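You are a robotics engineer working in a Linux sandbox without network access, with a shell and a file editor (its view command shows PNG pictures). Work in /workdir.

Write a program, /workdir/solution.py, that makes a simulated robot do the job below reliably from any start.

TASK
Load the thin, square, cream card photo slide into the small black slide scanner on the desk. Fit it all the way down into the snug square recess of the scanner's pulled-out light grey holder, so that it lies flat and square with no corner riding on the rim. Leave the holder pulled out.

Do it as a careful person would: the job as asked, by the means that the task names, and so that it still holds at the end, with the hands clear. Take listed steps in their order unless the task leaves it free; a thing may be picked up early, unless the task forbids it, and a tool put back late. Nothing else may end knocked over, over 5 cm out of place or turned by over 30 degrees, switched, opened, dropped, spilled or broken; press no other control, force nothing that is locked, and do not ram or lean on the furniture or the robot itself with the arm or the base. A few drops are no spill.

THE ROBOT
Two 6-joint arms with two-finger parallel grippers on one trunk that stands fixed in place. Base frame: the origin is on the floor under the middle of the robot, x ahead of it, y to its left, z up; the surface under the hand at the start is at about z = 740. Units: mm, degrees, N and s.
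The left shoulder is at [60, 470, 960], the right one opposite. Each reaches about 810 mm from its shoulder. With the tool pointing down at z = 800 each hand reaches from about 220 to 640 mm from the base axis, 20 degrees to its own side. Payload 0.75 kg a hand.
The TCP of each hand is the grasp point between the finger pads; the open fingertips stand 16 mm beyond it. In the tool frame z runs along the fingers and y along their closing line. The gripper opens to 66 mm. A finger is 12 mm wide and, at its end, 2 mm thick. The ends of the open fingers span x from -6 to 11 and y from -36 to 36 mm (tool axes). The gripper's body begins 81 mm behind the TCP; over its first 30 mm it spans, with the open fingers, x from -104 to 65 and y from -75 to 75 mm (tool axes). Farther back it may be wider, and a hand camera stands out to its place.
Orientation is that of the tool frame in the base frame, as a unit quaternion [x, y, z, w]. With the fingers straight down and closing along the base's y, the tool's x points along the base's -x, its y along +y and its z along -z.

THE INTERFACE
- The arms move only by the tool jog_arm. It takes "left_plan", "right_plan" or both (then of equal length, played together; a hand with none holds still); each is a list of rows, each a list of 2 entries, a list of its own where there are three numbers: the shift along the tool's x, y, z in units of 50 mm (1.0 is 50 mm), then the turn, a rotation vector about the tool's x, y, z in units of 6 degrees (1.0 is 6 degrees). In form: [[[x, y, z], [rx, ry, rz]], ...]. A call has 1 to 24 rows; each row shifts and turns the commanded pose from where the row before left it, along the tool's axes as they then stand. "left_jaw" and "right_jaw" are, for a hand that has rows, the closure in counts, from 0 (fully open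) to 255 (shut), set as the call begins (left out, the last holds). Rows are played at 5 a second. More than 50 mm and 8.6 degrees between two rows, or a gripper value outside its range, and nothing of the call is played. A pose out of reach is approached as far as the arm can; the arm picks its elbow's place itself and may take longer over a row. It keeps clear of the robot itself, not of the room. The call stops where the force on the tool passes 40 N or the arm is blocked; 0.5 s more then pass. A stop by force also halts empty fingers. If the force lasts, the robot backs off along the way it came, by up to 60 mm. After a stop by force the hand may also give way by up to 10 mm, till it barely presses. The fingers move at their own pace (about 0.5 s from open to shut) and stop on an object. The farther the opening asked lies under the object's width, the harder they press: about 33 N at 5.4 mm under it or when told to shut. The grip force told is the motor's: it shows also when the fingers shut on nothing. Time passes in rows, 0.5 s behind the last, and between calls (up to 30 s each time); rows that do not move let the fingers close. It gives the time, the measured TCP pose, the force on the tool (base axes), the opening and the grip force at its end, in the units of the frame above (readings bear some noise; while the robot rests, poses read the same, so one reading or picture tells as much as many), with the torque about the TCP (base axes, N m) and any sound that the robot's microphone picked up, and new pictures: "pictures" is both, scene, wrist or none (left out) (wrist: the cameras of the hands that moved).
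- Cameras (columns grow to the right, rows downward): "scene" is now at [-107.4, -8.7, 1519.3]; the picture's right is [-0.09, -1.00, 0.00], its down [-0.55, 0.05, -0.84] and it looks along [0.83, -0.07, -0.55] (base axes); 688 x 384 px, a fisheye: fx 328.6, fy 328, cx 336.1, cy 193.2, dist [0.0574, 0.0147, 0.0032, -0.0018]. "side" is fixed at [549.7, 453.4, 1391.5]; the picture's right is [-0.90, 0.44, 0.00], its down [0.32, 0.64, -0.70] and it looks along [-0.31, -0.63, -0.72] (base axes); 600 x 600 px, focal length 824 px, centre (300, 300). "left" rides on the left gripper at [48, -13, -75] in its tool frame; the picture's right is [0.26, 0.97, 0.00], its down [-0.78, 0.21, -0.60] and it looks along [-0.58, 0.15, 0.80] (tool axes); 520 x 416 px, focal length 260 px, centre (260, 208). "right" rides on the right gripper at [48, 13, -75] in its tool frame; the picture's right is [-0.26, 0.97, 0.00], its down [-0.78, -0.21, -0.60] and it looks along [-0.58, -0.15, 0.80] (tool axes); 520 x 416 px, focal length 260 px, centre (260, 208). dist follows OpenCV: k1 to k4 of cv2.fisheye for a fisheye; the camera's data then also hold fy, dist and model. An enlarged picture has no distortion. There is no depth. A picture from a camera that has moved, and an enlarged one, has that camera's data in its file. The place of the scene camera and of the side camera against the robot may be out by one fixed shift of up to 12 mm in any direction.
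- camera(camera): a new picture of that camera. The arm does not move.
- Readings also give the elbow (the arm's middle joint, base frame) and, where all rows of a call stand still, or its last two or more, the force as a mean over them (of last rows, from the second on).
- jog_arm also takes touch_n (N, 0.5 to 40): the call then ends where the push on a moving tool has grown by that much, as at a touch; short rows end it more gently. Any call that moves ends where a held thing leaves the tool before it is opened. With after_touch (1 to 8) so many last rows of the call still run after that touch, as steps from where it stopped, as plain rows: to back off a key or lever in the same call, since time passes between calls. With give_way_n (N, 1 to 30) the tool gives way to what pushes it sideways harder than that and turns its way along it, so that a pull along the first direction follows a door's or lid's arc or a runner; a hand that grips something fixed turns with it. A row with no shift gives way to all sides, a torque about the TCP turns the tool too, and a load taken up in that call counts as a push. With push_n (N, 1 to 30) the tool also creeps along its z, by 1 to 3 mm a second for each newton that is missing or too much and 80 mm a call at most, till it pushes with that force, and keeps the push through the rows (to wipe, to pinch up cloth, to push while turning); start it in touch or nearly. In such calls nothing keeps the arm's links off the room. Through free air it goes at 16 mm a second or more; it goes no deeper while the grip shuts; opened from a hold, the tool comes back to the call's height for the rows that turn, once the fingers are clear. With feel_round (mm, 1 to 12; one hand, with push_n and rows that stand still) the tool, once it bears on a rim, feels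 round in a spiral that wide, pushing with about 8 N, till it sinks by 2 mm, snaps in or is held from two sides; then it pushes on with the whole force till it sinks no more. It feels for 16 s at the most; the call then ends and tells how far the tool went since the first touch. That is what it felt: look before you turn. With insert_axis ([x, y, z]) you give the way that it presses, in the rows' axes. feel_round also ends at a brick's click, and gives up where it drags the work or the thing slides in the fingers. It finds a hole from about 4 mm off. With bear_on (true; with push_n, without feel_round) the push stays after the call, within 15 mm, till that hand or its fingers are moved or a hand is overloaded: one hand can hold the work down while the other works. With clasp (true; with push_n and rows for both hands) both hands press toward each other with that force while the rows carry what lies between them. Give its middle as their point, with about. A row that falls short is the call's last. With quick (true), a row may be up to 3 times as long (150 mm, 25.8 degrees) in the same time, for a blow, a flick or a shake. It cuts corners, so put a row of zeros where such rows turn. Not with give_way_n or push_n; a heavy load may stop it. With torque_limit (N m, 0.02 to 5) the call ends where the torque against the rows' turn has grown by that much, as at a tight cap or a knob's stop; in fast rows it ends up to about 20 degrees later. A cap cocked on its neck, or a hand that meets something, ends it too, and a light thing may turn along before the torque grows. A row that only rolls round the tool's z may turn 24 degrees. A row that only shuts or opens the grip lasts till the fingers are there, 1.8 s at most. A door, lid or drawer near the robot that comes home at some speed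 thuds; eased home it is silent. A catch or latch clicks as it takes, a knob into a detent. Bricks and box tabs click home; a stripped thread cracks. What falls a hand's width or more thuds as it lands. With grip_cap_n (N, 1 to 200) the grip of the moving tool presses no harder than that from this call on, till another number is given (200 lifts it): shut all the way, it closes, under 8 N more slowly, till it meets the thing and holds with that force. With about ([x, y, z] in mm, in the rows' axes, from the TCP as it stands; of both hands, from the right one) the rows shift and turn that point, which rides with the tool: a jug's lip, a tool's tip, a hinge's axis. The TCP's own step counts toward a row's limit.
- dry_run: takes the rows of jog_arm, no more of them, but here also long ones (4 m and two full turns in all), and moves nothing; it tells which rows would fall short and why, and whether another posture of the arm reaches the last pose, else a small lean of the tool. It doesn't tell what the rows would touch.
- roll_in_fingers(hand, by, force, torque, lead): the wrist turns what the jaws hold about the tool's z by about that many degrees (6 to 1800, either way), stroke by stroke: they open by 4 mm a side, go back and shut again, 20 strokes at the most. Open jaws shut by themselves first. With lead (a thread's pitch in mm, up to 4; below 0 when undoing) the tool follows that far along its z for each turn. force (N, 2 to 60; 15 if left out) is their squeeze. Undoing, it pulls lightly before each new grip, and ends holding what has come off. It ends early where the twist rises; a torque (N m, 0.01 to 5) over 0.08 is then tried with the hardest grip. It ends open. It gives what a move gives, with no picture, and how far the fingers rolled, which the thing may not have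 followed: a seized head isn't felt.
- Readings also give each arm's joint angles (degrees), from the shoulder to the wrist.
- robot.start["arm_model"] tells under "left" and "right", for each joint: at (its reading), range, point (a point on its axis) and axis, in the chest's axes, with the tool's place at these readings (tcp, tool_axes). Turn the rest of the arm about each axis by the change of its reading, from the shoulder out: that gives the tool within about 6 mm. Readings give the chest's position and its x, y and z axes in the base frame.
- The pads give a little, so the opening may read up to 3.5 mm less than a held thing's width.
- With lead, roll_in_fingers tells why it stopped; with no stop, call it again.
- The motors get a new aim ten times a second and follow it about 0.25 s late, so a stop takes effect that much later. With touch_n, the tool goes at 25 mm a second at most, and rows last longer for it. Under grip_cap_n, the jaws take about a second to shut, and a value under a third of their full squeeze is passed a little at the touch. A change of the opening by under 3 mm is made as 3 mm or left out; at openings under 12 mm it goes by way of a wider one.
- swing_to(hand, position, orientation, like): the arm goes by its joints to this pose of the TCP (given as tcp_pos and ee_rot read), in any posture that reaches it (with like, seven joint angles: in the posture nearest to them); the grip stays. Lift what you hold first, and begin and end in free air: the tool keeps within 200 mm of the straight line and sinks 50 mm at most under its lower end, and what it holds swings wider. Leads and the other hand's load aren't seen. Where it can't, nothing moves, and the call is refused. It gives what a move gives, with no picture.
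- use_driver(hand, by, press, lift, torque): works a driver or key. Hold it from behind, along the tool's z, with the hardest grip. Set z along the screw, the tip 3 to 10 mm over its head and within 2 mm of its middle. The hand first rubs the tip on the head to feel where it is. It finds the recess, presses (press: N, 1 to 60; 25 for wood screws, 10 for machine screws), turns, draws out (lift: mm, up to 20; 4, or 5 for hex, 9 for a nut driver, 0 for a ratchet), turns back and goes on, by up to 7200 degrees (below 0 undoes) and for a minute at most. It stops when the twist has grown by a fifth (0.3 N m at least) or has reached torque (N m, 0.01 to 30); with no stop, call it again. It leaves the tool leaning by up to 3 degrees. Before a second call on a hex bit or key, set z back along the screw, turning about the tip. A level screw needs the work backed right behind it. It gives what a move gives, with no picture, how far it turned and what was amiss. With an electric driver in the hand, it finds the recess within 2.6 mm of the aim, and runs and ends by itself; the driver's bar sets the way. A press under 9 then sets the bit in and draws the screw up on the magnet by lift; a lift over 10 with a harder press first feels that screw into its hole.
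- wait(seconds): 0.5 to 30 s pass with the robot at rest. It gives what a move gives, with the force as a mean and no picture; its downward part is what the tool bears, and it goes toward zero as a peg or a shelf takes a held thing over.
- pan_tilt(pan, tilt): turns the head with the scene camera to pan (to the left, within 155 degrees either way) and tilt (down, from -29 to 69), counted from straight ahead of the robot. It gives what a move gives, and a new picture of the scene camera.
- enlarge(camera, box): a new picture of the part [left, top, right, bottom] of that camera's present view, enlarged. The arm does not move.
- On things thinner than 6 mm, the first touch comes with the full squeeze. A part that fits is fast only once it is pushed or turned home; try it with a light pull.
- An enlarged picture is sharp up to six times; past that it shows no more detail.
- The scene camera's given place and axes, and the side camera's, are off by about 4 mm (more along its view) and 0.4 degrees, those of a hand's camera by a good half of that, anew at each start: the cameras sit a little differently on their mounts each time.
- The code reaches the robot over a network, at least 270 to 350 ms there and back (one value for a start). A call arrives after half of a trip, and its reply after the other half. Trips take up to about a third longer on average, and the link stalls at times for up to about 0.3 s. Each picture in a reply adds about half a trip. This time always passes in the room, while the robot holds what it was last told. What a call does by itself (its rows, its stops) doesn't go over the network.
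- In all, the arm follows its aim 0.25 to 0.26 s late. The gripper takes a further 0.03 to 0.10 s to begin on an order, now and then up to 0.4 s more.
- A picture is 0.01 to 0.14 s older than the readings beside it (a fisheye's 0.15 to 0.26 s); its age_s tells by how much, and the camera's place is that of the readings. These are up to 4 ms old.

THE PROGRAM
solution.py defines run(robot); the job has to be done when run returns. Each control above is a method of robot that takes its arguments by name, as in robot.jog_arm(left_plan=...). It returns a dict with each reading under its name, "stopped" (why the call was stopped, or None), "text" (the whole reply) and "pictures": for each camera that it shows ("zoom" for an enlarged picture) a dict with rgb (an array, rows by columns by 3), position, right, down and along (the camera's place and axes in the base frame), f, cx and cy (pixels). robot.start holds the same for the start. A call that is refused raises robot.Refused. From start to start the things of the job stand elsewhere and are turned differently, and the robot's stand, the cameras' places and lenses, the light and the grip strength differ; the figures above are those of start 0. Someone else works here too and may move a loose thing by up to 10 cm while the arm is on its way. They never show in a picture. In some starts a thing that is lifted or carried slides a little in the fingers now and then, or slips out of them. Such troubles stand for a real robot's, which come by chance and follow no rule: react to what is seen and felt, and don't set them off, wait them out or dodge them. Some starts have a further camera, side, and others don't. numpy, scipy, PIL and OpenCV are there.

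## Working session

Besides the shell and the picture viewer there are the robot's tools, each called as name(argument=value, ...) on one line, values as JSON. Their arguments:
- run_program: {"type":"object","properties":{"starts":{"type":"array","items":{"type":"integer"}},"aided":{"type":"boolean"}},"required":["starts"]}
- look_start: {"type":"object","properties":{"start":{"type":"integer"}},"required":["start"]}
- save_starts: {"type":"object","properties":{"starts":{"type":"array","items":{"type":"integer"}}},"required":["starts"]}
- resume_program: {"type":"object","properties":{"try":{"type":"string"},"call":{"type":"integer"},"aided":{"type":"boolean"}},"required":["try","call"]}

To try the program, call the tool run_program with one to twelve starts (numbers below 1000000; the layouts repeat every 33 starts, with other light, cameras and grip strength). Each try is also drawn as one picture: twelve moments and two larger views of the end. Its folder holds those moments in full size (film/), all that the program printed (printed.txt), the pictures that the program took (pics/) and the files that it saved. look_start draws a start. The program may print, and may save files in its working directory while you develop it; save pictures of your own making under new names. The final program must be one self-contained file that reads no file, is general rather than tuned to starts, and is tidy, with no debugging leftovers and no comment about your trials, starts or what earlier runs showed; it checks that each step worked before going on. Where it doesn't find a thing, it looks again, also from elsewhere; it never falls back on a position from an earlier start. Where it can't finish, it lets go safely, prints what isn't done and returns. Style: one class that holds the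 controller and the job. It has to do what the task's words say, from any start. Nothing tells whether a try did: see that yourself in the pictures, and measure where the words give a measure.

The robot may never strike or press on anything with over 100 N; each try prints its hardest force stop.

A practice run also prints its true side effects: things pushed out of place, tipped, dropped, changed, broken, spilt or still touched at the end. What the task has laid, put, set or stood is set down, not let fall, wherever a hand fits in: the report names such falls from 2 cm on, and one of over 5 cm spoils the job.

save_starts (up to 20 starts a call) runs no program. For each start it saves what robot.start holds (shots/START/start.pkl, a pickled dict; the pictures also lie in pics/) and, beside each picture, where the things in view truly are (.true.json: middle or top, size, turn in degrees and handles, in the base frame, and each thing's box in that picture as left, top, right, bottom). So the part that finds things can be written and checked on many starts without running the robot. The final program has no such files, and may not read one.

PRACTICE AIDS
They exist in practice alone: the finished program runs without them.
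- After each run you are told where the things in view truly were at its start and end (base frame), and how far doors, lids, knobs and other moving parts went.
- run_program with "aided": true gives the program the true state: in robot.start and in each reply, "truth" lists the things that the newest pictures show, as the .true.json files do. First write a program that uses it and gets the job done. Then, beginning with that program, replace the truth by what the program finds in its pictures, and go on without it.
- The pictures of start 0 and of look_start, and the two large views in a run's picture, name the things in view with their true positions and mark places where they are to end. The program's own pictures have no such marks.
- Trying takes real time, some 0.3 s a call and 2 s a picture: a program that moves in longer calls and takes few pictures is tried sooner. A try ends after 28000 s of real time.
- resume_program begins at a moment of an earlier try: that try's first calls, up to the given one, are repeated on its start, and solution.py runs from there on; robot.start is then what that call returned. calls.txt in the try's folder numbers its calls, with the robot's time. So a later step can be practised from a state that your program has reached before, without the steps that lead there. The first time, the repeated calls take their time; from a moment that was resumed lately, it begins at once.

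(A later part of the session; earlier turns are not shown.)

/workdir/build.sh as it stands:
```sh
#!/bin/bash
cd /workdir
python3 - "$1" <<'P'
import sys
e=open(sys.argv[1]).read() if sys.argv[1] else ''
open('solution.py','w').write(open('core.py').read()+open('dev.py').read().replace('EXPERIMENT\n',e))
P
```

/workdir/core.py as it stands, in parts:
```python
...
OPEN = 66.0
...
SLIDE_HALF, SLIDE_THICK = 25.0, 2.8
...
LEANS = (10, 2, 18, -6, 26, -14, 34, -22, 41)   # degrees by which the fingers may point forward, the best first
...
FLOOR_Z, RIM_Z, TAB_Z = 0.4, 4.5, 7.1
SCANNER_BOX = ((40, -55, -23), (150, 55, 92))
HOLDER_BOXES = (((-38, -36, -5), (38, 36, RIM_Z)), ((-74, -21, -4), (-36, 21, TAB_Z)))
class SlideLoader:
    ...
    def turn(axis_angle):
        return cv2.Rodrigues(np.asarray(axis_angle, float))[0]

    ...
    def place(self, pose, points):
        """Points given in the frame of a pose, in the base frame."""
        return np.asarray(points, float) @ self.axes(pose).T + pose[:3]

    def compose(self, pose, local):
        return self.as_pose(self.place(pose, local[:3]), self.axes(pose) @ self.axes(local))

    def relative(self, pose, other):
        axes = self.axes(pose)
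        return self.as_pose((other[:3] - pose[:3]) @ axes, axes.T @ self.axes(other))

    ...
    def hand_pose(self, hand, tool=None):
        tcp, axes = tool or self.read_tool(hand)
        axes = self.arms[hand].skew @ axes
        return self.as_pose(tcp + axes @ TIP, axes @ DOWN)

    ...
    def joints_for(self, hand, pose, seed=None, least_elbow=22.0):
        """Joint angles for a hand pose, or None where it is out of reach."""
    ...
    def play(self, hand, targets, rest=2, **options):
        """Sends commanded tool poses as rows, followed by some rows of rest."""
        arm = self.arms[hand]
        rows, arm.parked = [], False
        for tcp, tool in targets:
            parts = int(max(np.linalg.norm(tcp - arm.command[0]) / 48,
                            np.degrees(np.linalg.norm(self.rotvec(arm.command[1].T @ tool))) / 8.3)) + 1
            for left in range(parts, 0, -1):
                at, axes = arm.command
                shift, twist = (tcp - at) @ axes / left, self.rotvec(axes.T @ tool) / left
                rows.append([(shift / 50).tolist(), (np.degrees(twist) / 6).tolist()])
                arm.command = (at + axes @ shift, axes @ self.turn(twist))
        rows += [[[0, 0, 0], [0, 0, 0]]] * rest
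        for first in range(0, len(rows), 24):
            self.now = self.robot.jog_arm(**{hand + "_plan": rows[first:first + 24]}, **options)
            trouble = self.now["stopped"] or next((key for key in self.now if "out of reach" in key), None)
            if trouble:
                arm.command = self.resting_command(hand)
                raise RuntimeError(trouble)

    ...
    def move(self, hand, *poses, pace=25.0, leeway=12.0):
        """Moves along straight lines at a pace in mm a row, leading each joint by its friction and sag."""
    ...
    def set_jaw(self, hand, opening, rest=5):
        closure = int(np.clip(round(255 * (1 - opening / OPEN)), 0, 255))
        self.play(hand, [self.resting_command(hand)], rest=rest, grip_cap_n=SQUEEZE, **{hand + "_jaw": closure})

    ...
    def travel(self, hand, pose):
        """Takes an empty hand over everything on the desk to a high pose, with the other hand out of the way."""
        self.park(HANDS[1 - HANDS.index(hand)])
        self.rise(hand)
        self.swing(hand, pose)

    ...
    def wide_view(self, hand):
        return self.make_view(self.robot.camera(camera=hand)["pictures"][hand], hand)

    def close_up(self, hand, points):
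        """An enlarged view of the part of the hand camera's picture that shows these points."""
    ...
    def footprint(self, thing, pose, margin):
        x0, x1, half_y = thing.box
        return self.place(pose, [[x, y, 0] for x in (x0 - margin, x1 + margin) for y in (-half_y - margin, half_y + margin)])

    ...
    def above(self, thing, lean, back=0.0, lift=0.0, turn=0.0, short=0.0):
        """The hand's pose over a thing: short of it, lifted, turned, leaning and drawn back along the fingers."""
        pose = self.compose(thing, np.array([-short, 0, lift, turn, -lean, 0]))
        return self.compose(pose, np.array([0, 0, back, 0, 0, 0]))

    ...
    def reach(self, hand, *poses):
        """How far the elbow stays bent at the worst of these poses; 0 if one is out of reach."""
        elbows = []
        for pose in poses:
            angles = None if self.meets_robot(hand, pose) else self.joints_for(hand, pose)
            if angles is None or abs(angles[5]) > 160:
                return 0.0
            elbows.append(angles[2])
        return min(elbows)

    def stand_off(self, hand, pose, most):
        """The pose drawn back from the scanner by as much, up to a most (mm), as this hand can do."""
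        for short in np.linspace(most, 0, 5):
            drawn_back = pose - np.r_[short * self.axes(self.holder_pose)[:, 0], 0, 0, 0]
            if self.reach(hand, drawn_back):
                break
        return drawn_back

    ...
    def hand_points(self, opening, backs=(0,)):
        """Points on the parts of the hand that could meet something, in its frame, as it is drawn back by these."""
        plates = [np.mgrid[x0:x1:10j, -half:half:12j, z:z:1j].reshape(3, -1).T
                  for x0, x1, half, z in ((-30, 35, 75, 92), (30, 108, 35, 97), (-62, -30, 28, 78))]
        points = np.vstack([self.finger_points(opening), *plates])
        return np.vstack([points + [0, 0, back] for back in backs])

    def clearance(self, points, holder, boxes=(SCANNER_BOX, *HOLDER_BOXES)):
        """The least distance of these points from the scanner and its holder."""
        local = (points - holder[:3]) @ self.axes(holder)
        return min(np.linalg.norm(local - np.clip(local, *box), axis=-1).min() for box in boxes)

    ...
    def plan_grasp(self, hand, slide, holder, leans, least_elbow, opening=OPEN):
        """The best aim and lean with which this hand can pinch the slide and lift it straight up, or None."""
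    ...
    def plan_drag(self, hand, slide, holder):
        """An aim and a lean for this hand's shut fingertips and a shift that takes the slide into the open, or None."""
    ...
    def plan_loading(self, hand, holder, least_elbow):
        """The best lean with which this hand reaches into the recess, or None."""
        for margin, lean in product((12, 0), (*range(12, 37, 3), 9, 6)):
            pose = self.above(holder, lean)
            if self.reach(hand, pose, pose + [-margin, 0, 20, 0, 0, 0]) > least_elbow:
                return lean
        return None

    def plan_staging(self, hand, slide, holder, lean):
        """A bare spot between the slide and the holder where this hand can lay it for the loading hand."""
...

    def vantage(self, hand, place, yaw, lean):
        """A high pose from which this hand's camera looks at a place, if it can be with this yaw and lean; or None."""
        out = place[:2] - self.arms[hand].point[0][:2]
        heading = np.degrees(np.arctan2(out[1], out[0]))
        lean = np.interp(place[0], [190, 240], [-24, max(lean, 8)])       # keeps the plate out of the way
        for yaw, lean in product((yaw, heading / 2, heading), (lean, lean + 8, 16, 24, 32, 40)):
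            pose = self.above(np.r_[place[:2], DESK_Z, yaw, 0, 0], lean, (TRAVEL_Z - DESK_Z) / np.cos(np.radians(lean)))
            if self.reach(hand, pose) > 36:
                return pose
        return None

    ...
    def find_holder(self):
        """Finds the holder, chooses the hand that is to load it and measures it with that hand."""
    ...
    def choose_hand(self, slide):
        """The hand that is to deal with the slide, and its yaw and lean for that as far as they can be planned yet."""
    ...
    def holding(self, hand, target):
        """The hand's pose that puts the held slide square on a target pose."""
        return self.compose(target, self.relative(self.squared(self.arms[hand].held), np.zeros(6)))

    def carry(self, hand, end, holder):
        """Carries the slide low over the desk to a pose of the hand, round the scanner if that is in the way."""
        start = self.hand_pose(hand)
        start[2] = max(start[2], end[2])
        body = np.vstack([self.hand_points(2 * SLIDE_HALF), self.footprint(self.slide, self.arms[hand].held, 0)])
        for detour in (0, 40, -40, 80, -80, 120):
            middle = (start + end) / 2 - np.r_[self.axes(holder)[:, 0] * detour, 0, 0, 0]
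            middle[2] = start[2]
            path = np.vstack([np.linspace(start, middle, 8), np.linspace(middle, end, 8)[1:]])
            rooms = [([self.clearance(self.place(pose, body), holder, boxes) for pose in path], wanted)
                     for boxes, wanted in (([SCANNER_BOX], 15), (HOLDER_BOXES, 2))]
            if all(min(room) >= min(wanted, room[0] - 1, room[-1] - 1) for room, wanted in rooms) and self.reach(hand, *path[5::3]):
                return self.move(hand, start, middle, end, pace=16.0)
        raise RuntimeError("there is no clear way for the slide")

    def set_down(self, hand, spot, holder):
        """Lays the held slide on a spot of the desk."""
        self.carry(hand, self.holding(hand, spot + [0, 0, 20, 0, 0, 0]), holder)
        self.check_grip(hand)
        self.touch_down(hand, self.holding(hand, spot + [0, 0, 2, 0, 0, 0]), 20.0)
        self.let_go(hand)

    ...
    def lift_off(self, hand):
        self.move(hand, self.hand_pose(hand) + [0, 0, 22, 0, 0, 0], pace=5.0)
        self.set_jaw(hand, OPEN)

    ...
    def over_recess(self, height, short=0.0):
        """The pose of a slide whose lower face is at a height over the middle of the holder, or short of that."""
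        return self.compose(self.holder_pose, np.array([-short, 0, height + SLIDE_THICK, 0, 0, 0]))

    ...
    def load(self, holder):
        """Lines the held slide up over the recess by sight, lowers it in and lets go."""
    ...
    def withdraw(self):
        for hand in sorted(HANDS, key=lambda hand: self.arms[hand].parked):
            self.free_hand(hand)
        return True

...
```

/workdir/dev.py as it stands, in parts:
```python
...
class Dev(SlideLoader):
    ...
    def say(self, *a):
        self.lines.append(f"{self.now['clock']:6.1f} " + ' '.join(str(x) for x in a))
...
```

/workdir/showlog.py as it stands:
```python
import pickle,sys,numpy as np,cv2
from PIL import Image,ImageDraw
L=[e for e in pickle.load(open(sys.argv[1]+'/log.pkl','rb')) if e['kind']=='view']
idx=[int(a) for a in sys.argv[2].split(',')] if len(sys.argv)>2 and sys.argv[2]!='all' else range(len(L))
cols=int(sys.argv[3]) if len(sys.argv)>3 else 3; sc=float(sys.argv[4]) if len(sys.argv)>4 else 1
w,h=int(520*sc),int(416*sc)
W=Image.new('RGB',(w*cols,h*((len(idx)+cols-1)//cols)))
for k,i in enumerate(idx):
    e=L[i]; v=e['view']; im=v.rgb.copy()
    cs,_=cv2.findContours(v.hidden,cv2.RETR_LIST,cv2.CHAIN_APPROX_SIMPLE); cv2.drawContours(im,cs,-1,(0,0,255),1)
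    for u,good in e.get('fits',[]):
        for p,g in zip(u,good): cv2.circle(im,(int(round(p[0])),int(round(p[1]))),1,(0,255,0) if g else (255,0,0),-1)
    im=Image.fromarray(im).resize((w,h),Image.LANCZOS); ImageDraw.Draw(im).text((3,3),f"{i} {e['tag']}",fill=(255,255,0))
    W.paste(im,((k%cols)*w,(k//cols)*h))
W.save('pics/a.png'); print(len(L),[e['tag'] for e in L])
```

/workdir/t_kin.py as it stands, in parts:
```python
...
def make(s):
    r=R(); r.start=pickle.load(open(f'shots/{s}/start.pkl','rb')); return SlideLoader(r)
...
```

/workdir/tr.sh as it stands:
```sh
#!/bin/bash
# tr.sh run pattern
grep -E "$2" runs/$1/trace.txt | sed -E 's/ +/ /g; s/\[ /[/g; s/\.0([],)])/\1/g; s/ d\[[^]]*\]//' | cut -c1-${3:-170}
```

```bash
cd /workdir && ./tr.sh 030_start130 'TEXT' 330 | head -4; ./tr.sh 030_start130 'TROUBLE|DRAG|SETDOWN|plan_grasp right 9 \(28|jaw 0|touch' 190 | sed -E "s/RuntimeError//; s/'//g; s/array//g" | sed -n '28,70p'; python3 - <<'E'
import pickle
st=pickle.load(open('/workdir/shots/31/start.pkl','rb'))
print(st['arm_model']['right']['range'])
E
```

```text
 129.0 TEXT 23 ["right hand out of reach, approached as far as the arm can: row 10 (row 10: the arm can't take that pose from this posture; short by 6.0 mm and 1.0 degrees)"] ['stopped', 'text', 'right hand out of reach, approached as far as the arm can', "right joints allow a turn about the tool's z of", 'truth', 'pictures']
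 172.3 TEXT 23 ["right hand out of reach, approached as far as the arm can: row 10 (row 10: the arm can't take that pose from this posture; short by 5.0 mm and 1.0 degrees)"] ['stopped', 'text', 'right hand out of reach, approached as far as the arm can', "right joints allow a turn about the tool's z of", 'truth', 'pictures']
 216.4 TEXT 23 ["right hand out of reach, approached as far as the arm can: row 10 (row 10: the arm can't take that pose from this posture; short by 5.0 mm and 1.0 degrees)"] ['stopped', 'text', 'right hand out of reach, approached as far as the arm can', "right joints allow a turn about the tool's z of", 'truth', 'pictures']
 261.0 TEXT 23 ['stopped in row 15 (right hand): the held thing left the tool; the commanded pose is now the measured one'] ['stopped', 'text', "right joints allow a turn about the tool's z of", 'stopped in row 15 (right hand)', 'truth', 'pictures']
 183.8 TROUBLE in free_hand (the right hand did not get to [626. -142. 770. 75. -41. -3.]) [free_hand, set_down, set_down, let_go, lift_off, move, move] ([630, -1
 193.4 plan_grasp right 9 (28,) (([0., 0., 0., 0., 0., 0.]), 41)
 208.5 touch [3.4 -2.6 2.3 0.1 -0.2 -0.5] [-22.53, -11, 11.06]
 210.9 jaw 0 49.1 11.5 ([633, -143, 742], 70, 0, [740, 743])
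 212.6 SETDOWN right [315. 0. 739.1 -1.9 0. 0. ]
 216.4 TROUBLE (right hand out of reach, approached as far as the arm can) [step, fetch, set_down, set_down, carry, move, move, play, play] ([508, -88, 764], 
 216.4 SETDOWN right [626.1 -139.2 739.1 73.8 0. 0. ]
 223.5 touch [1.8 1. 7.7 1.4 -0.3 -1.9] [-10.81, -4.05, 6]
 237.8 plan_grasp right 9 (28,) (([0., 0., 0., 180., 0., 0.]), 41)
 250.9 touch [3.1 -3.1 2.5 0.1 -0.1 -0.5] [-22.91, -10.49, 10.43]
 253.3 jaw 0 49.1 12.2 ([633, -141, 742], 70, 0, [740, 743])
 255.0 SETDOWN right [315. 0. 739. -1.9 0. 0. ]
 261.0 TROUBLE (stopped in row 15 (right hand): the held thing left the tool; the commanded pose is now the measured one) [step, fetch, set_down, set_down, carry, mo
 275.0 plan_grasp right 9 (28,) (([0., 0., 0., 180., 0., 0.]), 34)
 288.2 touch [0.3 1.9 2.2 0.2 -0.4 0. ] [-12.96, -12.22, 12.98]
 290.6 jaw 0 49.1 11.8 ([464, -67, 742], 30, 0, [740, 743])
 292.2 SETDOWN right [315. 15. 740.5 2.7 0. 0. ]
 299.8 touch [0.5 0.6 0.5 0. -0.1 0.1] [-5.06, -15.31, 10.66]
 324.9 touch [-1.7 -0.4 -0.6 -0.2 0. 0.2] [-4.47, 5, 10.56]
 327.4 jaw 0 49.3 11.3 ([311, 15, 742], 0, 0, [740, 743])
[[-175.0, 175.0], [-104.0, 70.0], [0.0, 0.0], [2.0, 178.0], [-175.0, 175.0], [-105.0, 126.0], [-175.0, 175.0]]
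```

```bash
cd /workdir && cat t_kin.py | head -30; grep -n "move r" runs/030_start130/trace.txt | awk -F' ' '$2>120 && $2<135' | cut -c1-160; python3 - <<'E'
import numpy as np
np.set_printoptions(precision=1,suppress=True,linewidth=200)
from t_kin import make
L=make(31)
L.arms['right'].skew=L.turn(np.radians([1.7,1.1,0]))
a=np.array([627,-144,762,75,-41,0.]); b=np.array([315,0,760,-2,-41,0.])
seed=None
for p in np.linspace(a,b,23):
    seed=L.joints_for('right',p,seed,14); print(p,seed, L.joints_for('right',p))
E
```

```text
import pickle,numpy as np,sys
from core import *
np.set_printoptions(precision=1,suppress=True,linewidth=200)
class R: pass
def make(s):
    r=R(); r.start=pickle.load(open(f'shots/{s}/start.pkl','rb')); return SlideLoader(r)
if __name__=='__main__':
    L=make(27); print(L.arms['left'].limits.T)
    for p in ([287,112,749,1,-12,0],[260,205,776,24,-12,0],[234.3,298.4,776.2,47.2,-11.9,0.9],[265.6,329.3,764.6,47.5,-11.7,0.5],[265.6,329.3,764.6,47.5,-20,0.5],[265.6,329.3,764.6,47.5,-5,0.5]):
        print(p,L.joints_for('left',np.array(p,float)))
98: 121.2 move r [ 625.4 -143.7  734.1   74.1  -41.     0. ] err [ 3.5 -2.9  6.6  0.4 -0.  -0.7] elbow 54
101: 125.2 move r [ 626.8 -145.2  748.5   74.9  -41.1   -0.8] err [-0.4 -1.4  0.2  0.6  0.2 -0.5] elbow 55
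108: 132.7 move r [ 624.3 -146.3  760.3   74.2  -41.1   -0.3] err [ 0.8  1.6 10.8  0.6 -0.2 -1.2] elbow 58
[ 627. -144.  762.   75.  -41.    0.] [ 20.4  60.7  53.9  43.2  47.9 -80.1] [ 20.4  60.7  53.9  43.2  47.9 -80.1]
[ 612.8 -137.5  761.9   71.5  -41.     0. ] [ 22.1  56.7  62.2  45.4  41.4 -79.8] [ 22.1  56.7  62.2  45.4  41.4 -79.8]
[ 598.6 -130.9  761.8   68.   -41.     0. ] [ 24.   53.4  69.1  47.6  35.5 -79. ] [ 24.   53.4  69.1  47.6  35.5 -79. ]
[ 584.5 -124.4  761.7   64.5  -41.     0. ] [ 26.   50.7  74.9  49.7  30.  -78. ] [ 26.   50.7  74.9  49.7  30.  -78. ]
[ 570.3 -117.8  761.6   61.   -41.     0. ] [ 28.1  48.3  80.   51.9  24.7 -76.5] [ 28.1  48.3  80.   51.9  24.7 -76.5]
[ 556.1 -111.3  761.5   57.5  -41.     0. ] [ 30.5  46.3  84.3  53.7  19.7 -74.5] [ 30.5  46.3  84.3  53.7  19.7 -74.5]
[ 541.9 -104.7  761.5   54.   -41.     0. ] [ 32.9  44.6  88.1  55.   14.8 -71.6] [ 32.9  44.6  88.1  55.   14.8 -71.6]
[527.7 -98.2 761.4  50.5 -41.    0. ] [ 35.6  43.2  91.2  54.5  10.1 -66.8] [ 35.6  43.2  91.2  54.5  10.1 -66.8]
[513.5 -91.6 761.3  47.  -41.    0. ] [ 38.3  42.   93.9  47.7   5.6 -55.5] [ 38.3  42.   93.9  47.7   5.6 -55.5]
[499.4 -85.1 761.2  43.5 -41.    0. ] [41.2 41.1 96.   0.3  2.3 -3.4] [41.2 41.1 96.   0.3  2.3 -3.4]
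[485.2 -78.5 761.1  40.  -41.    0. ] [ 44.1  40.4  97.6 -71.3   4.4  73. ] [ 44.1  40.4  97.6 -71.3   4.4  73. ]
[471.  -72.  761.   36.5 -41.    0. ] [ 47.2  39.9  98.8 -82.    8.5  88.7] [ 47.2  39.9  98.8 -82.    8.5  88.7]
[456.8 -65.5 760.9  33.  -41.    0. ] [ 50.2  39.7  99.4 -82.9  12.8  94.6] [ 50.2  39.7  99.4 -82.9  12.8  94.6]
[442.6 -58.9 760.8  29.5 -41.    0. ] [ 53.3  39.7  99.6 -81.2  17.   97.9] [ 53.3  39.7  99.6 -81.2  17.   97.9]
[428.5 -52.4 760.7  26.  -41.    0. ] [ 56.3  39.8  99.3 -78.5  21.2 100.3] [ 56.3  39.8  99.3 -78.5  21.2 100.3]
[414.3 -45.8 760.6  22.5 -41.    0. ] [ 59.3  40.2  98.6 -75.4  25.5 102.1] [ 59.3  40.2  98.6 -75.4  25.5 102.1]
[400.1 -39.3 760.5  19.  -41.    0. ] [ 62.1  40.8  97.4 -72.   29.7 103.7] [ 62.1  40.8  97.4 -72.   29.7 103.7]
[385.9 -32.7 760.5  15.5 -41.    0. ] [ 64.9  41.5  95.8 -68.7  33.9 105.2] [ 64.9  41.5  95.8 -68.7  33.9 105.2]
[371.7 -26.2 760.4  12.  -41.    0. ] [ 67.6  42.5  93.8 -65.3  38.2 106.5] [ 67.6  42.5  93.8 -65.3  38.2 106.5]
[357.5 -19.6 760.3   8.5 -41.    0. ] [ 70.1  43.6  91.5 -62.1  42.5 107.8] [ 70.1  43.6  91.5 -62.1  42.5 107.8]
[343.4 -13.1 760.2   5.  -41.    0. ] [ 72.4  44.9  88.7 -59.   46.9 109.1] [ 72.4  44.9  88.7 -59.   46.9 109.1]
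[329.2  -6.5 760.1   1.5 -41.    0. ] [ 74.6  46.4  85.6 -56.   51.3 110.4] [ 74.6  46.4  85.6 -56.   51.3 110.4]
[315.   0. 760.  -2. -41.   0.] [ 76.7  48.1  82.  -53.2  55.8 111.7] [ 76.7  48.1  82.  -53.2  55.8 111.7]
```

```bash
cd /workdir && cat t_plan.py; python3 - <<'E'
import numpy as np
np.set_printoptions(precision=0,suppress=True,linewidth=200)
from t_kin import make
L=make(31)
for r in (200,250,300,350,400,450,500,550,600,650,700):
    row=[]
    for lean in (-14,2,10,18,26,34):
        a=L.joints_for('right',np.array([60+r*np.cos(0.6),-470+r*np.sin(0.6),741,np.degrees(0.6),-lean,0]))
        row.append('   -    ' if a is None else '%4.0f/%3.0f'%(a[4],a[2]))
    print(r,*row)
E
```

```text
from t_kin import *
import time
L=make(5); L.loader='left'; L.lean=12
for holder,slide in (([480,50,763,0,0,0],[418,-3,742.8,84,0,0]),([480,50,763,0,0,0],[422,93,742.8,-98,0,0]),([480,50,763,0,0,0],[435,15,742.8,46,0,0]),([480,50,763,0,0,0],[480,10,742.8,20,0,0]),([480,50,763,0,0,0],[495,95,742.8,10,0,0]),([480,50,763,0,0,0],[400,50,742.8,10,0,0]),([269,339,763,45,0,0],[187,89,742.8,-91,0,0]),([269,339,763,45,0,0],[228,45,742.8,89,0,0]),([480,50,763,0,0,0],[680,-100,742.8,30,0,0]),([480,50,763,0,0,0],[570,-30,742.8,30,0,0]),([480,50,763,0,0,0],[343,-118,742.8,30,0,0])):
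    holder,slide=np.array(holder,float),np.array(slide,float); L.holder_pose=holder
    print(slide[:4])
    for hand in HANDS:
        t=time.time(); g=L.plan_grasp(hand,slide,holder,LEANS,28); t1=time.time(); d=L.plan_drag(hand,slide,holder)
        print('  ',hand,g and (round(L.compose(slide,g[0])[3]),g[1]),d and (L.compose(slide,d[0])[[0,1,3]],d[1],d[2][:2]),f'{t1-t:.1f} {time.time()-t1:.1f}')
200   35/141   14/153    2/159  -12/165  -30/170  -54/174
250   41/131   20/143    8/149   -6/155  -21/161  -39/165
300   48/119   26/133   14/139    1/145  -14/151  -29/155
350   54/107   32/122   20/128    7/135   -7/140  -22/145
400   61/ 94   38/110   26/117   13/124   -0/130  -15/135
450   69/ 78   45/ 96   32/104   19/112    6/118   -8/124
500   79/ 58   52/ 81   39/ 91   26/ 99   13/106   -1/112
550    -       62/ 62   47/ 74   34/ 84   20/ 93    6/100
600    -        -       58/ 53   43/ 66   28/ 77   14/ 85
650    -        -        -       56/ 40   39/ 56   23/ 68
700    -        -        -        -        -       37/ 42
```

```bash
cd /workdir && python3 - <<'E'
s=open('core.py').read()
def rep(a,b,n=1):
    global s
    assert s.count(a)==n,(a,s.count(a))
    s=s.replace(a,b)
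rep('''        """How far the elbow stays bent at the worst of these poses; 0 if one is out of reach."""''',
    '''        """How far the elbow stays bent at the worst of these poses; 0 if one is out of reach or locks the wrist."""''')
rep('''            if angles is None or abs(angles[5]) > 160:''','''            if angles is None or abs(angles[3]) > 135 or angles[4] < 12 or abs(angles[5]) > 160:''')
rep('''(lean, lean + 8, 16, 24, 32, 40)):''','''(lean, lean + 8, lean - 8, 16, 24, 32, 40, -10)):''')
a=s.index('    def carry(self'); b=s.index('    def set_down(self')
s=s[:a]+'''    def carry(self, hand, end, holder):
        way = self.plan_way(hand, self.hand_pose(hand), end, self.arms[hand].held, holder)
        if way is None:
            raise RuntimeError("there is no clear way for the slide")
        self.move(hand, *way, pace=16.0)

'''+s[b:]
rep('''    def vantage(self''','''    def plan_way(self, hand, start, end, held, holder):
        """Poses that take a hand with the slide low over the desk and round the scanner to an end pose, or None."""
        start = np.r_[start[:2], max(start[2], end[2]), start[3:]]
        body = np.vstack([self.hand_points(2 * SLIDE_HALF), self.footprint(self.slide, held, 0)])
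        offsets = (0, -40, 40, -80, 80, -130, 130)
        for x, y, upright in sorted(product(offsets, offsets, (0, 20)), key=lambda detour: np.dot(detour, detour)):
            middle = np.r_[(start + end)[:2] / 2 + [x, y], start[2] + upright / 2, (start + end)[3:] / 2 + [0, upright, 0]]
            path = np.vstack([np.linspace(start, middle, 8), np.linspace(middle, end, 8)[1:]])
            rooms = (([self.clearance(self.place(pose, body), holder, boxes) for pose in path], wanted)
                     for boxes, wanted in (([SCANNER_BOX], 15), (HOLDER_BOXES, 2)))
            if all(min(room) >= min(wanted, room[0] - 1, room[-1] - 1) for room, wanted in rooms) and self.reach(hand, *path[2:]):
                return start, middle, end
        return None

    def vantage(self''')
open('core.py','w').write(s)
E
cat > t_chain.py <<'E'
from t_kin import *
import core,time,json,glob,sys
def layout(s):
    T={t['name']:t for f in glob.glob(f'/workdir/shots/{s}/pics/*.true.json') for t in json.load(open(f))['things']}
    w=T['slide scanner holder well']; k=T.get('wireless memory key')
    return np.array([*w['top'][:2],763,w['yaw']+90,0,0.]), np.array([*T['beach slide']['centre'][:2],742.8,T['beach slide']['yaw'],0,0]), k and np.array(k['centre'][:2])
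def chain_(L,slide,holder):
    out=[]
    for k in range(7):
        hand,yaw,lean=L.choose_hand(slide)
        if L.vantage(hand,slide,yaw,lean) is None: return out+['NOVANTAGE']
        plan=L.plan_grasp(hand,slide,holder,[L.lean],38) if hand==L.loader else None
        def grip(plan):
            aim=L.compose(slide,plan[0]); p=L.above(aim,plan[1],lift=-2); L.arms[hand].held=L.relative(p,aim); return p+[0,0,8,0,0,0]
        if plan:
            p=grip(plan); end=L.stand_off(hand,L.holding(hand,L.over_recess(TAB_Z+7)),45)
            way=L.plan_way(hand,p,end,L.arms[hand].held,holder)
            return out+[f'load y{p[3]:.0f}' if way else 'NOWAY_LOAD']
        plan=L.plan_grasp(hand,slide,holder,GL,28)
        if plan:
            try: spot=L.plan_staging(hand,slide,holder,plan[1])
            except RuntimeError: return out+['NOSPOT']
            p=grip(plan); way=L.plan_way(hand,p,L.holding(hand,spot+[0,0,20,0,0,0]),L.arms[hand].held,holder)
            if way is None: return out+[f'NOWAY {hand[0]} l{plan[1]} y{p[3]:.0f}']
            out.append(f'ferry {hand[0]} l{plan[1]} y{p[3]:.0f}'+(f' via{(way[1]-(way[0]+way[2])/2)[[0,1,4]]}' if np.abs((way[1]-(way[0]+way[2])/2)[[0,1,4]]).max()>1 else '')); slide=spot; continue
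        plan=L.plan_drag(hand,slide,holder)
        if plan is None: return out+['NOPLAN']
        out.append(f'drag {hand[0]} l{plan[1]}'); slide=slide+plan[2]
    return out+['LOOP']
GL=getattr(core,'PINCH_LEANS',LEANS)
if __name__=='__main__':
    rng=np.random.default_rng(int(sys.argv[1])); N=int(sys.argv[2]); cnt={}; L=make(5); slow=0
    for i in range(N):
        s=i%33; holder,slide,key=layout(s)
        while True:
            a=rng.uniform(0,2*np.pi); r=rng.uniform(50,100); sl=slide+[r*np.cos(a),r*np.sin(a),0,rng.uniform(-15,15),0,0]
            if L.clearance(sl[:3],holder,[SCANNER_BOX])>36 and sl[0]>185 and (key is None or np.linalg.norm(sl[:2]-key)>55): break
        L.holder_pose=holder; L.loader='left'; L.lean=L.plan_loading('left',holder,38)
        L.clutter=np.zeros((0,2)) if key is None else key+np.mgrid[-23:24:11,-12:13:12].reshape(2,-1).T
        t=time.time(); c=chain_(L,sl,holder); slow=max(slow,time.time()-t)
        k=' > '.join(x.split()[0] for x in c); cnt[k]=cnt.get(k,0)+1
        if not c[-1].startswith('load') or len(c)>3 or (len(sys.argv)>3 and any('via' in x or 'l34' in x or 'l41' in x for x in c)): print(s,sl[[0,1,3]],'lean',L.lean,c)
    print(cnt,'slowest %.1f'%slow)
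E
time (python3 t_chain.py 1 198 v > o1.txt & python3 t_chain.py 2 198 > o2.txt; wait); cat o1.txt o2.txt | cut -c1-170
```

```text
16 [409.4  33.9 -49.5] lean 12 ['drag r l34', 'drag r l26', 'ferry r l10 y40', 'load y0']
24 [486.1 -79.7 159.7] lean 12 ['ferry r l34 y-20', 'load y0']
25 [ 640.7 -118.2   56.6] lean 12 ['ferry r l41 y57 via[ 0.  0. 20.]', 'load y0']
31 [ 646.1 -221.7   69.6] lean 12 ['ferry r l34 y-20', 'load y0']
23 [539.  -80.2 159.7] lean 12 ['ferry r l26 y70 via[  0. -40.   0.]', 'load y0']
25 [613.5 -83.2  31.8] lean 12 ['ferry r l34 y32 via[  0. -40.   0.]', 'load y0']
5 [ 461.2   15.  -105.7] lean 12 ['drag l l34', 'ferry r l10 y74', 'load y0']
25 [ 643.2 -161.8   58.4] lean 12 ['ferry r l34 y58', 'load y0']
31 [ 596.7 -159.3   73.3] lean 12 ['ferry r l26 y-17 via[  0. -40.   0.]', 'load y0']
13 [ 520.9    1.9 -177.3] lean 12 ['ferry r l41 y93 via[ 0.  0. 20.]', 'load y0']
16 [400.   34.3 -58.2] lean 12 ['drag r l41', 'ferry r l18 y32 via[  0. -40.   0.]', 'load y0']
24 [487.8 -28.6 151.3] lean 12 ['ferry r l34 y61 via[  0. -40.   0.]', 'load y0']
26 [ 500.7 -116.1  -38.9] lean 12 ['ferry r l10 y-39 via[  0. -40.   0.]', 'load y0']
14 [426.1  24.8 118.2] lean 12 ['drag r l41', 'ferry r l18 y28 via[  0. -40.   0.]', 'load y0']
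25 [562.3 -79.4  52.1] lean 12 ['ferry r l26 y52 via[  0. -40.   0.]', 'load y0']
31 [ 643.9 -178.3   82.7] lean 12 ['ferry r l34 y-7 via[  0. -40.   0.]', 'load y0']
{'ferry > load': 145, 'load': 39, 'drag > load': 6, 'drag > drag > ferry > load': 1, 'drag > ferry > load': 7} slowest 10.6
24 [467.7  33.6 148.1] lean 12 ['drag r l34', 'drag r l26', 'ferry r l10 y-32', 'load y0']
{'load': 39, 'ferry > load': 146, 'drag > load': 4, 'drag > ferry > load': 7, 'drag > drag > load': 1, 'drag > drag > ferry > load': 1} slowest 10.6
real	4m16.160s
user	8m15.867s
sys	0m0.285s
```

```bash
cd /workdir && cat > exp_tab.py <<'E'
    def shift(self, start, distance):
        hand = self.loader
        grip, end = (self.above(self.holder_pose, self.lean, short=62 - at) for at in (start, start + distance))
        self.say('reach', self.reach(hand, grip, end))
        self.move(hand, grip + [0, 0, 30, 0, 0, 0], grip, pace=8.0)
        self.set_jaw(hand, 0, rest=7)
        self.close_up(hand, self.footprint(self.holder, self.holder_pose, 25))
        self.move(hand, self.hand_pose(hand) + end - grip, pace=3.0)
        self.say('F', self.now.get(hand + '_mean force'))
        self.close_up(hand, self.footprint(self.holder, self.holder_pose, 25))
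        self.say('HOLDER', [(t['name'][-7:], t['centre'], t.get('now'), t.get('yaw')) for t in self.now['truth'] if t['name'] in ('slide scanner holder', 'slide scanner')])
        self.set_jaw(hand, OPEN)
        self.lift_off(hand)
    def work(self):
        self.find_holder()
        self.shift(0, 72)
        self.travel(self.loader, self.vantage(self.loader, self.holder_pose, self.holder_pose[3], self.lean))
        self.wide_view(self.loader)
        self.shift(72, -72)
        self.withdraw()
E
./build.sh exp_tab.py
```

```text
(no output)
```

run_program(starts=[5,17,29], aided=true)

```text
start 5: the program ran to its end; ended at 64 s after 32 calls; force stops 0; side effects: none; picture: runs/031_start5/film.png
truly, at the start (base frame, mm): beach slide middle [413.0, -6.0, 741.0], turned -97.0 degrees; slide scanner holder well top [480.0, 50.0, 762.0], turned -90.0 degrees; slide scanner scan button middle [570.0, 20.0, 851.0], slid to -0.0 (shut 0.0, open 3.0); slide scanner power button middle [570.0, 80.0, 851.0], slid to -0.0 (shut 0.0, open 3.0); slide scanner holder middle [462.0, 50.0, 764.0], slid to 85.0 (shut 0.0, open 85.0); slide scanner middle [575.0, 50.0, 795.0], turned -90.0 degrees; wireless memory key middle [500.0, 250.0, 747.0], turned -90.0 degrees
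truly, at the end (base frame, mm): beach slide middle [413.0, -6.0, 741.0], turned -97.0 degrees; slide scanner holder well top [479.0, 52.0, 762.0], turned -91.0 degrees; wireless memory key middle [500.0, 250.0, 747.0], turned -90.0 degrees; slide scanner power button middle [569.0, 81.0, 851.0], slid to -0.0 (shut 0.0, open 3.0); slide scanner holder middle [461.0, 53.0, 764.0], slid to 85.0 (shut 0.0, open 85.0); slide scanner scan button middle [569.0, 21.0, 851.0], slid to -0.0 (shut 0.0, open 3.0); slide scanner middle [574.0, 51.0, 795.0], turned -91.0 degrees
truly, parts that move: slide scanner scan button slides from 0 (shut) to 3 (open) mm: -0 at the start, -0 to -0 on the way, -0 at the end; slide scanner power button slides from 0 (shut) to 3 (open) mm: -0 at the start, -0 to -0 on the way, -0 at the end; slide scanner holder slides from 0 (shut) to 85 (open) mm: 85 at the start, 16.6 to 85 on the way, 85 at the end

start 17: the program ran to its end; ended at 16 s after 10 calls; force stops 0; side effects: none; picture: runs/031_start17/film.png
truly, at the start (base frame, mm): beach slide middle [256.0, 57.0, 741.0], turned 118.0 degrees; slide scanner holder well top [269.0, 339.0, 762.0], turned -45.0 degrees; slide scanner power button middle [311.0, 424.0, 851.0], slid to -0.0 (shut 0.0, open 3.0); slide scanner scan button middle [354.0, 382.0, 851.0], slid to -0.0 (shut 0.0, open 3.0); slide scanner middle [336.0, 407.0, 795.0], turned -45.0 degrees; slide scanner holder middle [256.0, 327.0, 764.0], slid to 85.0 (shut 0.0, open 85.0); slide scanner cord middle [367.0, 567.0, 784.0]; slide scanner plug middle [368.0, 651.0, 753.0], turned -45.0 degrees
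truly, at the end (base frame, mm): beach slide middle [256.0, 57.0, 741.0], turned 118.0 degrees; slide scanner holder well top [269.0, 339.0, 762.0], turned -45.0 degrees; slide scanner holder middle [256.0, 327.0, 764.0], slid to 85.0 (shut 0.0, open 85.0); slide scanner middle [336.0, 407.0, 795.0], turned -45.0 degrees; slide scanner scan button middle [354.0, 382.0, 851.0], slid to -0.0 (shut 0.0, open 3.0); slide scanner power button middle [311.0, 424.0, 851.0], slid to -0.0 (shut 0.0, open 3.0); slide scanner cord middle [367.0, 567.0, 784.0]; slide scanner plug middle [368.0, 651.0, 753.0], turned -45.0 degrees
truly, parts that move: slide scanner power button slides from 0 (shut) to 3 (open) mm: -0 at the start, -0 to -0 on the way, -0 at the end; slide scanner scan button slides from 0 (shut) to 3 (open) mm: -0 at the start, -0 to -0 on the way, -0 at the end; slide scanner holder slides from 0 (shut) to 85 (open) mm: 85 at the start, 85 to 85 on the way, 85 at the end
~~~~^^^^^^^^^^^^^^^
  File "solution.py", line 1190, in play
    try: super().play(hand, targets, rest, **o)
         ~~~~~~~~~~~~^^^^^^^^^^^^^^^^^^^^^^^^^^
  File "solution.py", line 226, in play
    raise RuntimeError(trouble)
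RuntimeError: left hand out of reach, approached as far as the arm can

start 29: the program ran to its end; ended at 66 s after 32 calls; force stops 0; side effects: none; picture: runs/031_start29/film.png
truly, at the start (base frame, mm): beach slide middle [384.0, -10.0, 741.0], turned -34.0 degrees; slide scanner holder well top [530.0, 50.0, 762.0], turned -90.0 degrees; wireless memory key middle [414.0, 250.0, 747.0], turned -90.0 degrees; slide scanner holder middle [512.0, 50.0, 764.0], slid to 85.0 (shut 0.0, open 85.0); slide scanner scan button middle [620.0, 20.0, 851.0], slid to -0.0 (shut 0.0, open 3.0); slide scanner power button middle [620.0, 80.0, 851.0], slid to -0.0 (shut 0.0, open 3.0); slide scanner middle [625.0, 50.0, 795.0], turned -90.0 degrees
truly, at the end (base frame, mm): beach slide middle [384.0, -10.0, 741.0], turned -34.0 degrees; slide scanner holder well top [530.0, 53.0, 762.0], turned -91.0 degrees; wireless memory key middle [414.0, 250.0, 747.0], turned -90.0 degrees; slide scanner power button middle [621.0, 81.0, 851.0], slid to -0.0 (shut 0.0, open 3.0); slide scanner holder middle [512.0, 53.0, 764.0], slid to 85.0 (shut 0.0, open 85.0)
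truly, parts that move: slide scanner holder slides from 0 (shut) to 85 (open) mm: 85 at the start, 12.9 to 85 on the way, 85 at the end; slide scanner scan button slides from 0 (shut) to 3 (open) mm: -0 at the start, -0 to -0 on the way, -0 at the end; slide scanner power button slides from 0 (shut) to 3 (open) mm: -0 at the start, -0 to -0 on the way, -0 at the end
```

```bash
cd /workdir && for s in 5 29; do ./tr.sh 031_start$s 'reach|jaw|F |HOLDER|TEXT' 170; done; ./tr.sh 031_start17 'reach|TEXT' 250 | head -3; python3 showlog.py runs/031_start29 5,6,7,8,9 3 0.8 >/dev/null
```

```text
 11.9 reach 51.83991982909509
 17.5 jaw 0 39.7 12.2 ([413, -6, 741], -97, 0, [740, 743])
 25.2 F [-21.51, 18.91, 2.75]
 25.2 HOLDER [(' holder', [530, 49, 764], 16.8, None), ('scanner', [575, 50, 795], None, -90)]
 27.8 jaw 66.0 65.5 0.0 ([413, -6, 741], -97, 0, [740, 743])
 32.2 jaw 66.0 65.5 0.0 ([413, -6, 741], -97, 0, [740, 743])
 36.6 reach 51.83991982909509
 44.1 jaw 0 39.7 12.6 ([413, -6, 741], -97, 0, [740, 743])
 51.6 F [15.19, -14.98, -1.31]
 51.6 HOLDER [(' holder', [461, 53, 764], 84.6, None), ('scanner', [574, 51, 795], None, -91)]
 54.1 jaw 66.0 65.5 0.0 ([413, -6, 741], -97, 0, [740, 743])
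 58.5 jaw 66.0 65.5 0.0 ([413, -6, 741], -97, 0, [740, 743])
 12.2 reach 33.40981133355834
 17.9 jaw 0 39.6 12.5 ([384, -10, 741], -34, 0, [740, 743])
 25.7 F [-23.24, 20.92, 3.26]
 25.7 HOLDER [(' holder', [584, 50, 764], 13.1, None), ('scanner', [625, 50, 795], None, -90)]
 28.4 jaw 66.0 65.8 0.0 ([384, -10, 741], -34, 0, [740, 743])
 32.8 jaw 66.0 65.8 0.0 ([384, -10, 741], -34, 0, [740, 743])
 37.6 reach 33.40981133355834
 45.5 jaw 0 39.6 12.6 ([384, -10, 741], -34, 0, [740, 743])
 53.0 F [17.12, -17.1, -3.7]
 53.0 HOLDER [(' holder', [512, 53, 764], 84.8, None), ('scanner', [625, 51, 795], None, -91)]
 55.7 jaw 66.0 65.5 0.0 ([384, -10, 741], -34, 0, [740, 743])
 60.1 jaw 66.0 65.5 0.0 ([384, -10, 741], -34, 0, [740, 743])
 13.7 reach 0.0
 15.7 TEXT 8 ["left hand out of reach, approached as far as the arm can: row 2 (row 2: the arm would meet the robot's body; short by 4.0 mm and 0.0 degrees)"] ['stopped', 'text', 'left hand out of reach, approached as far as the arm can', "left joint
RuntimeError: left hand out of reach, approached as far as the arm can
```

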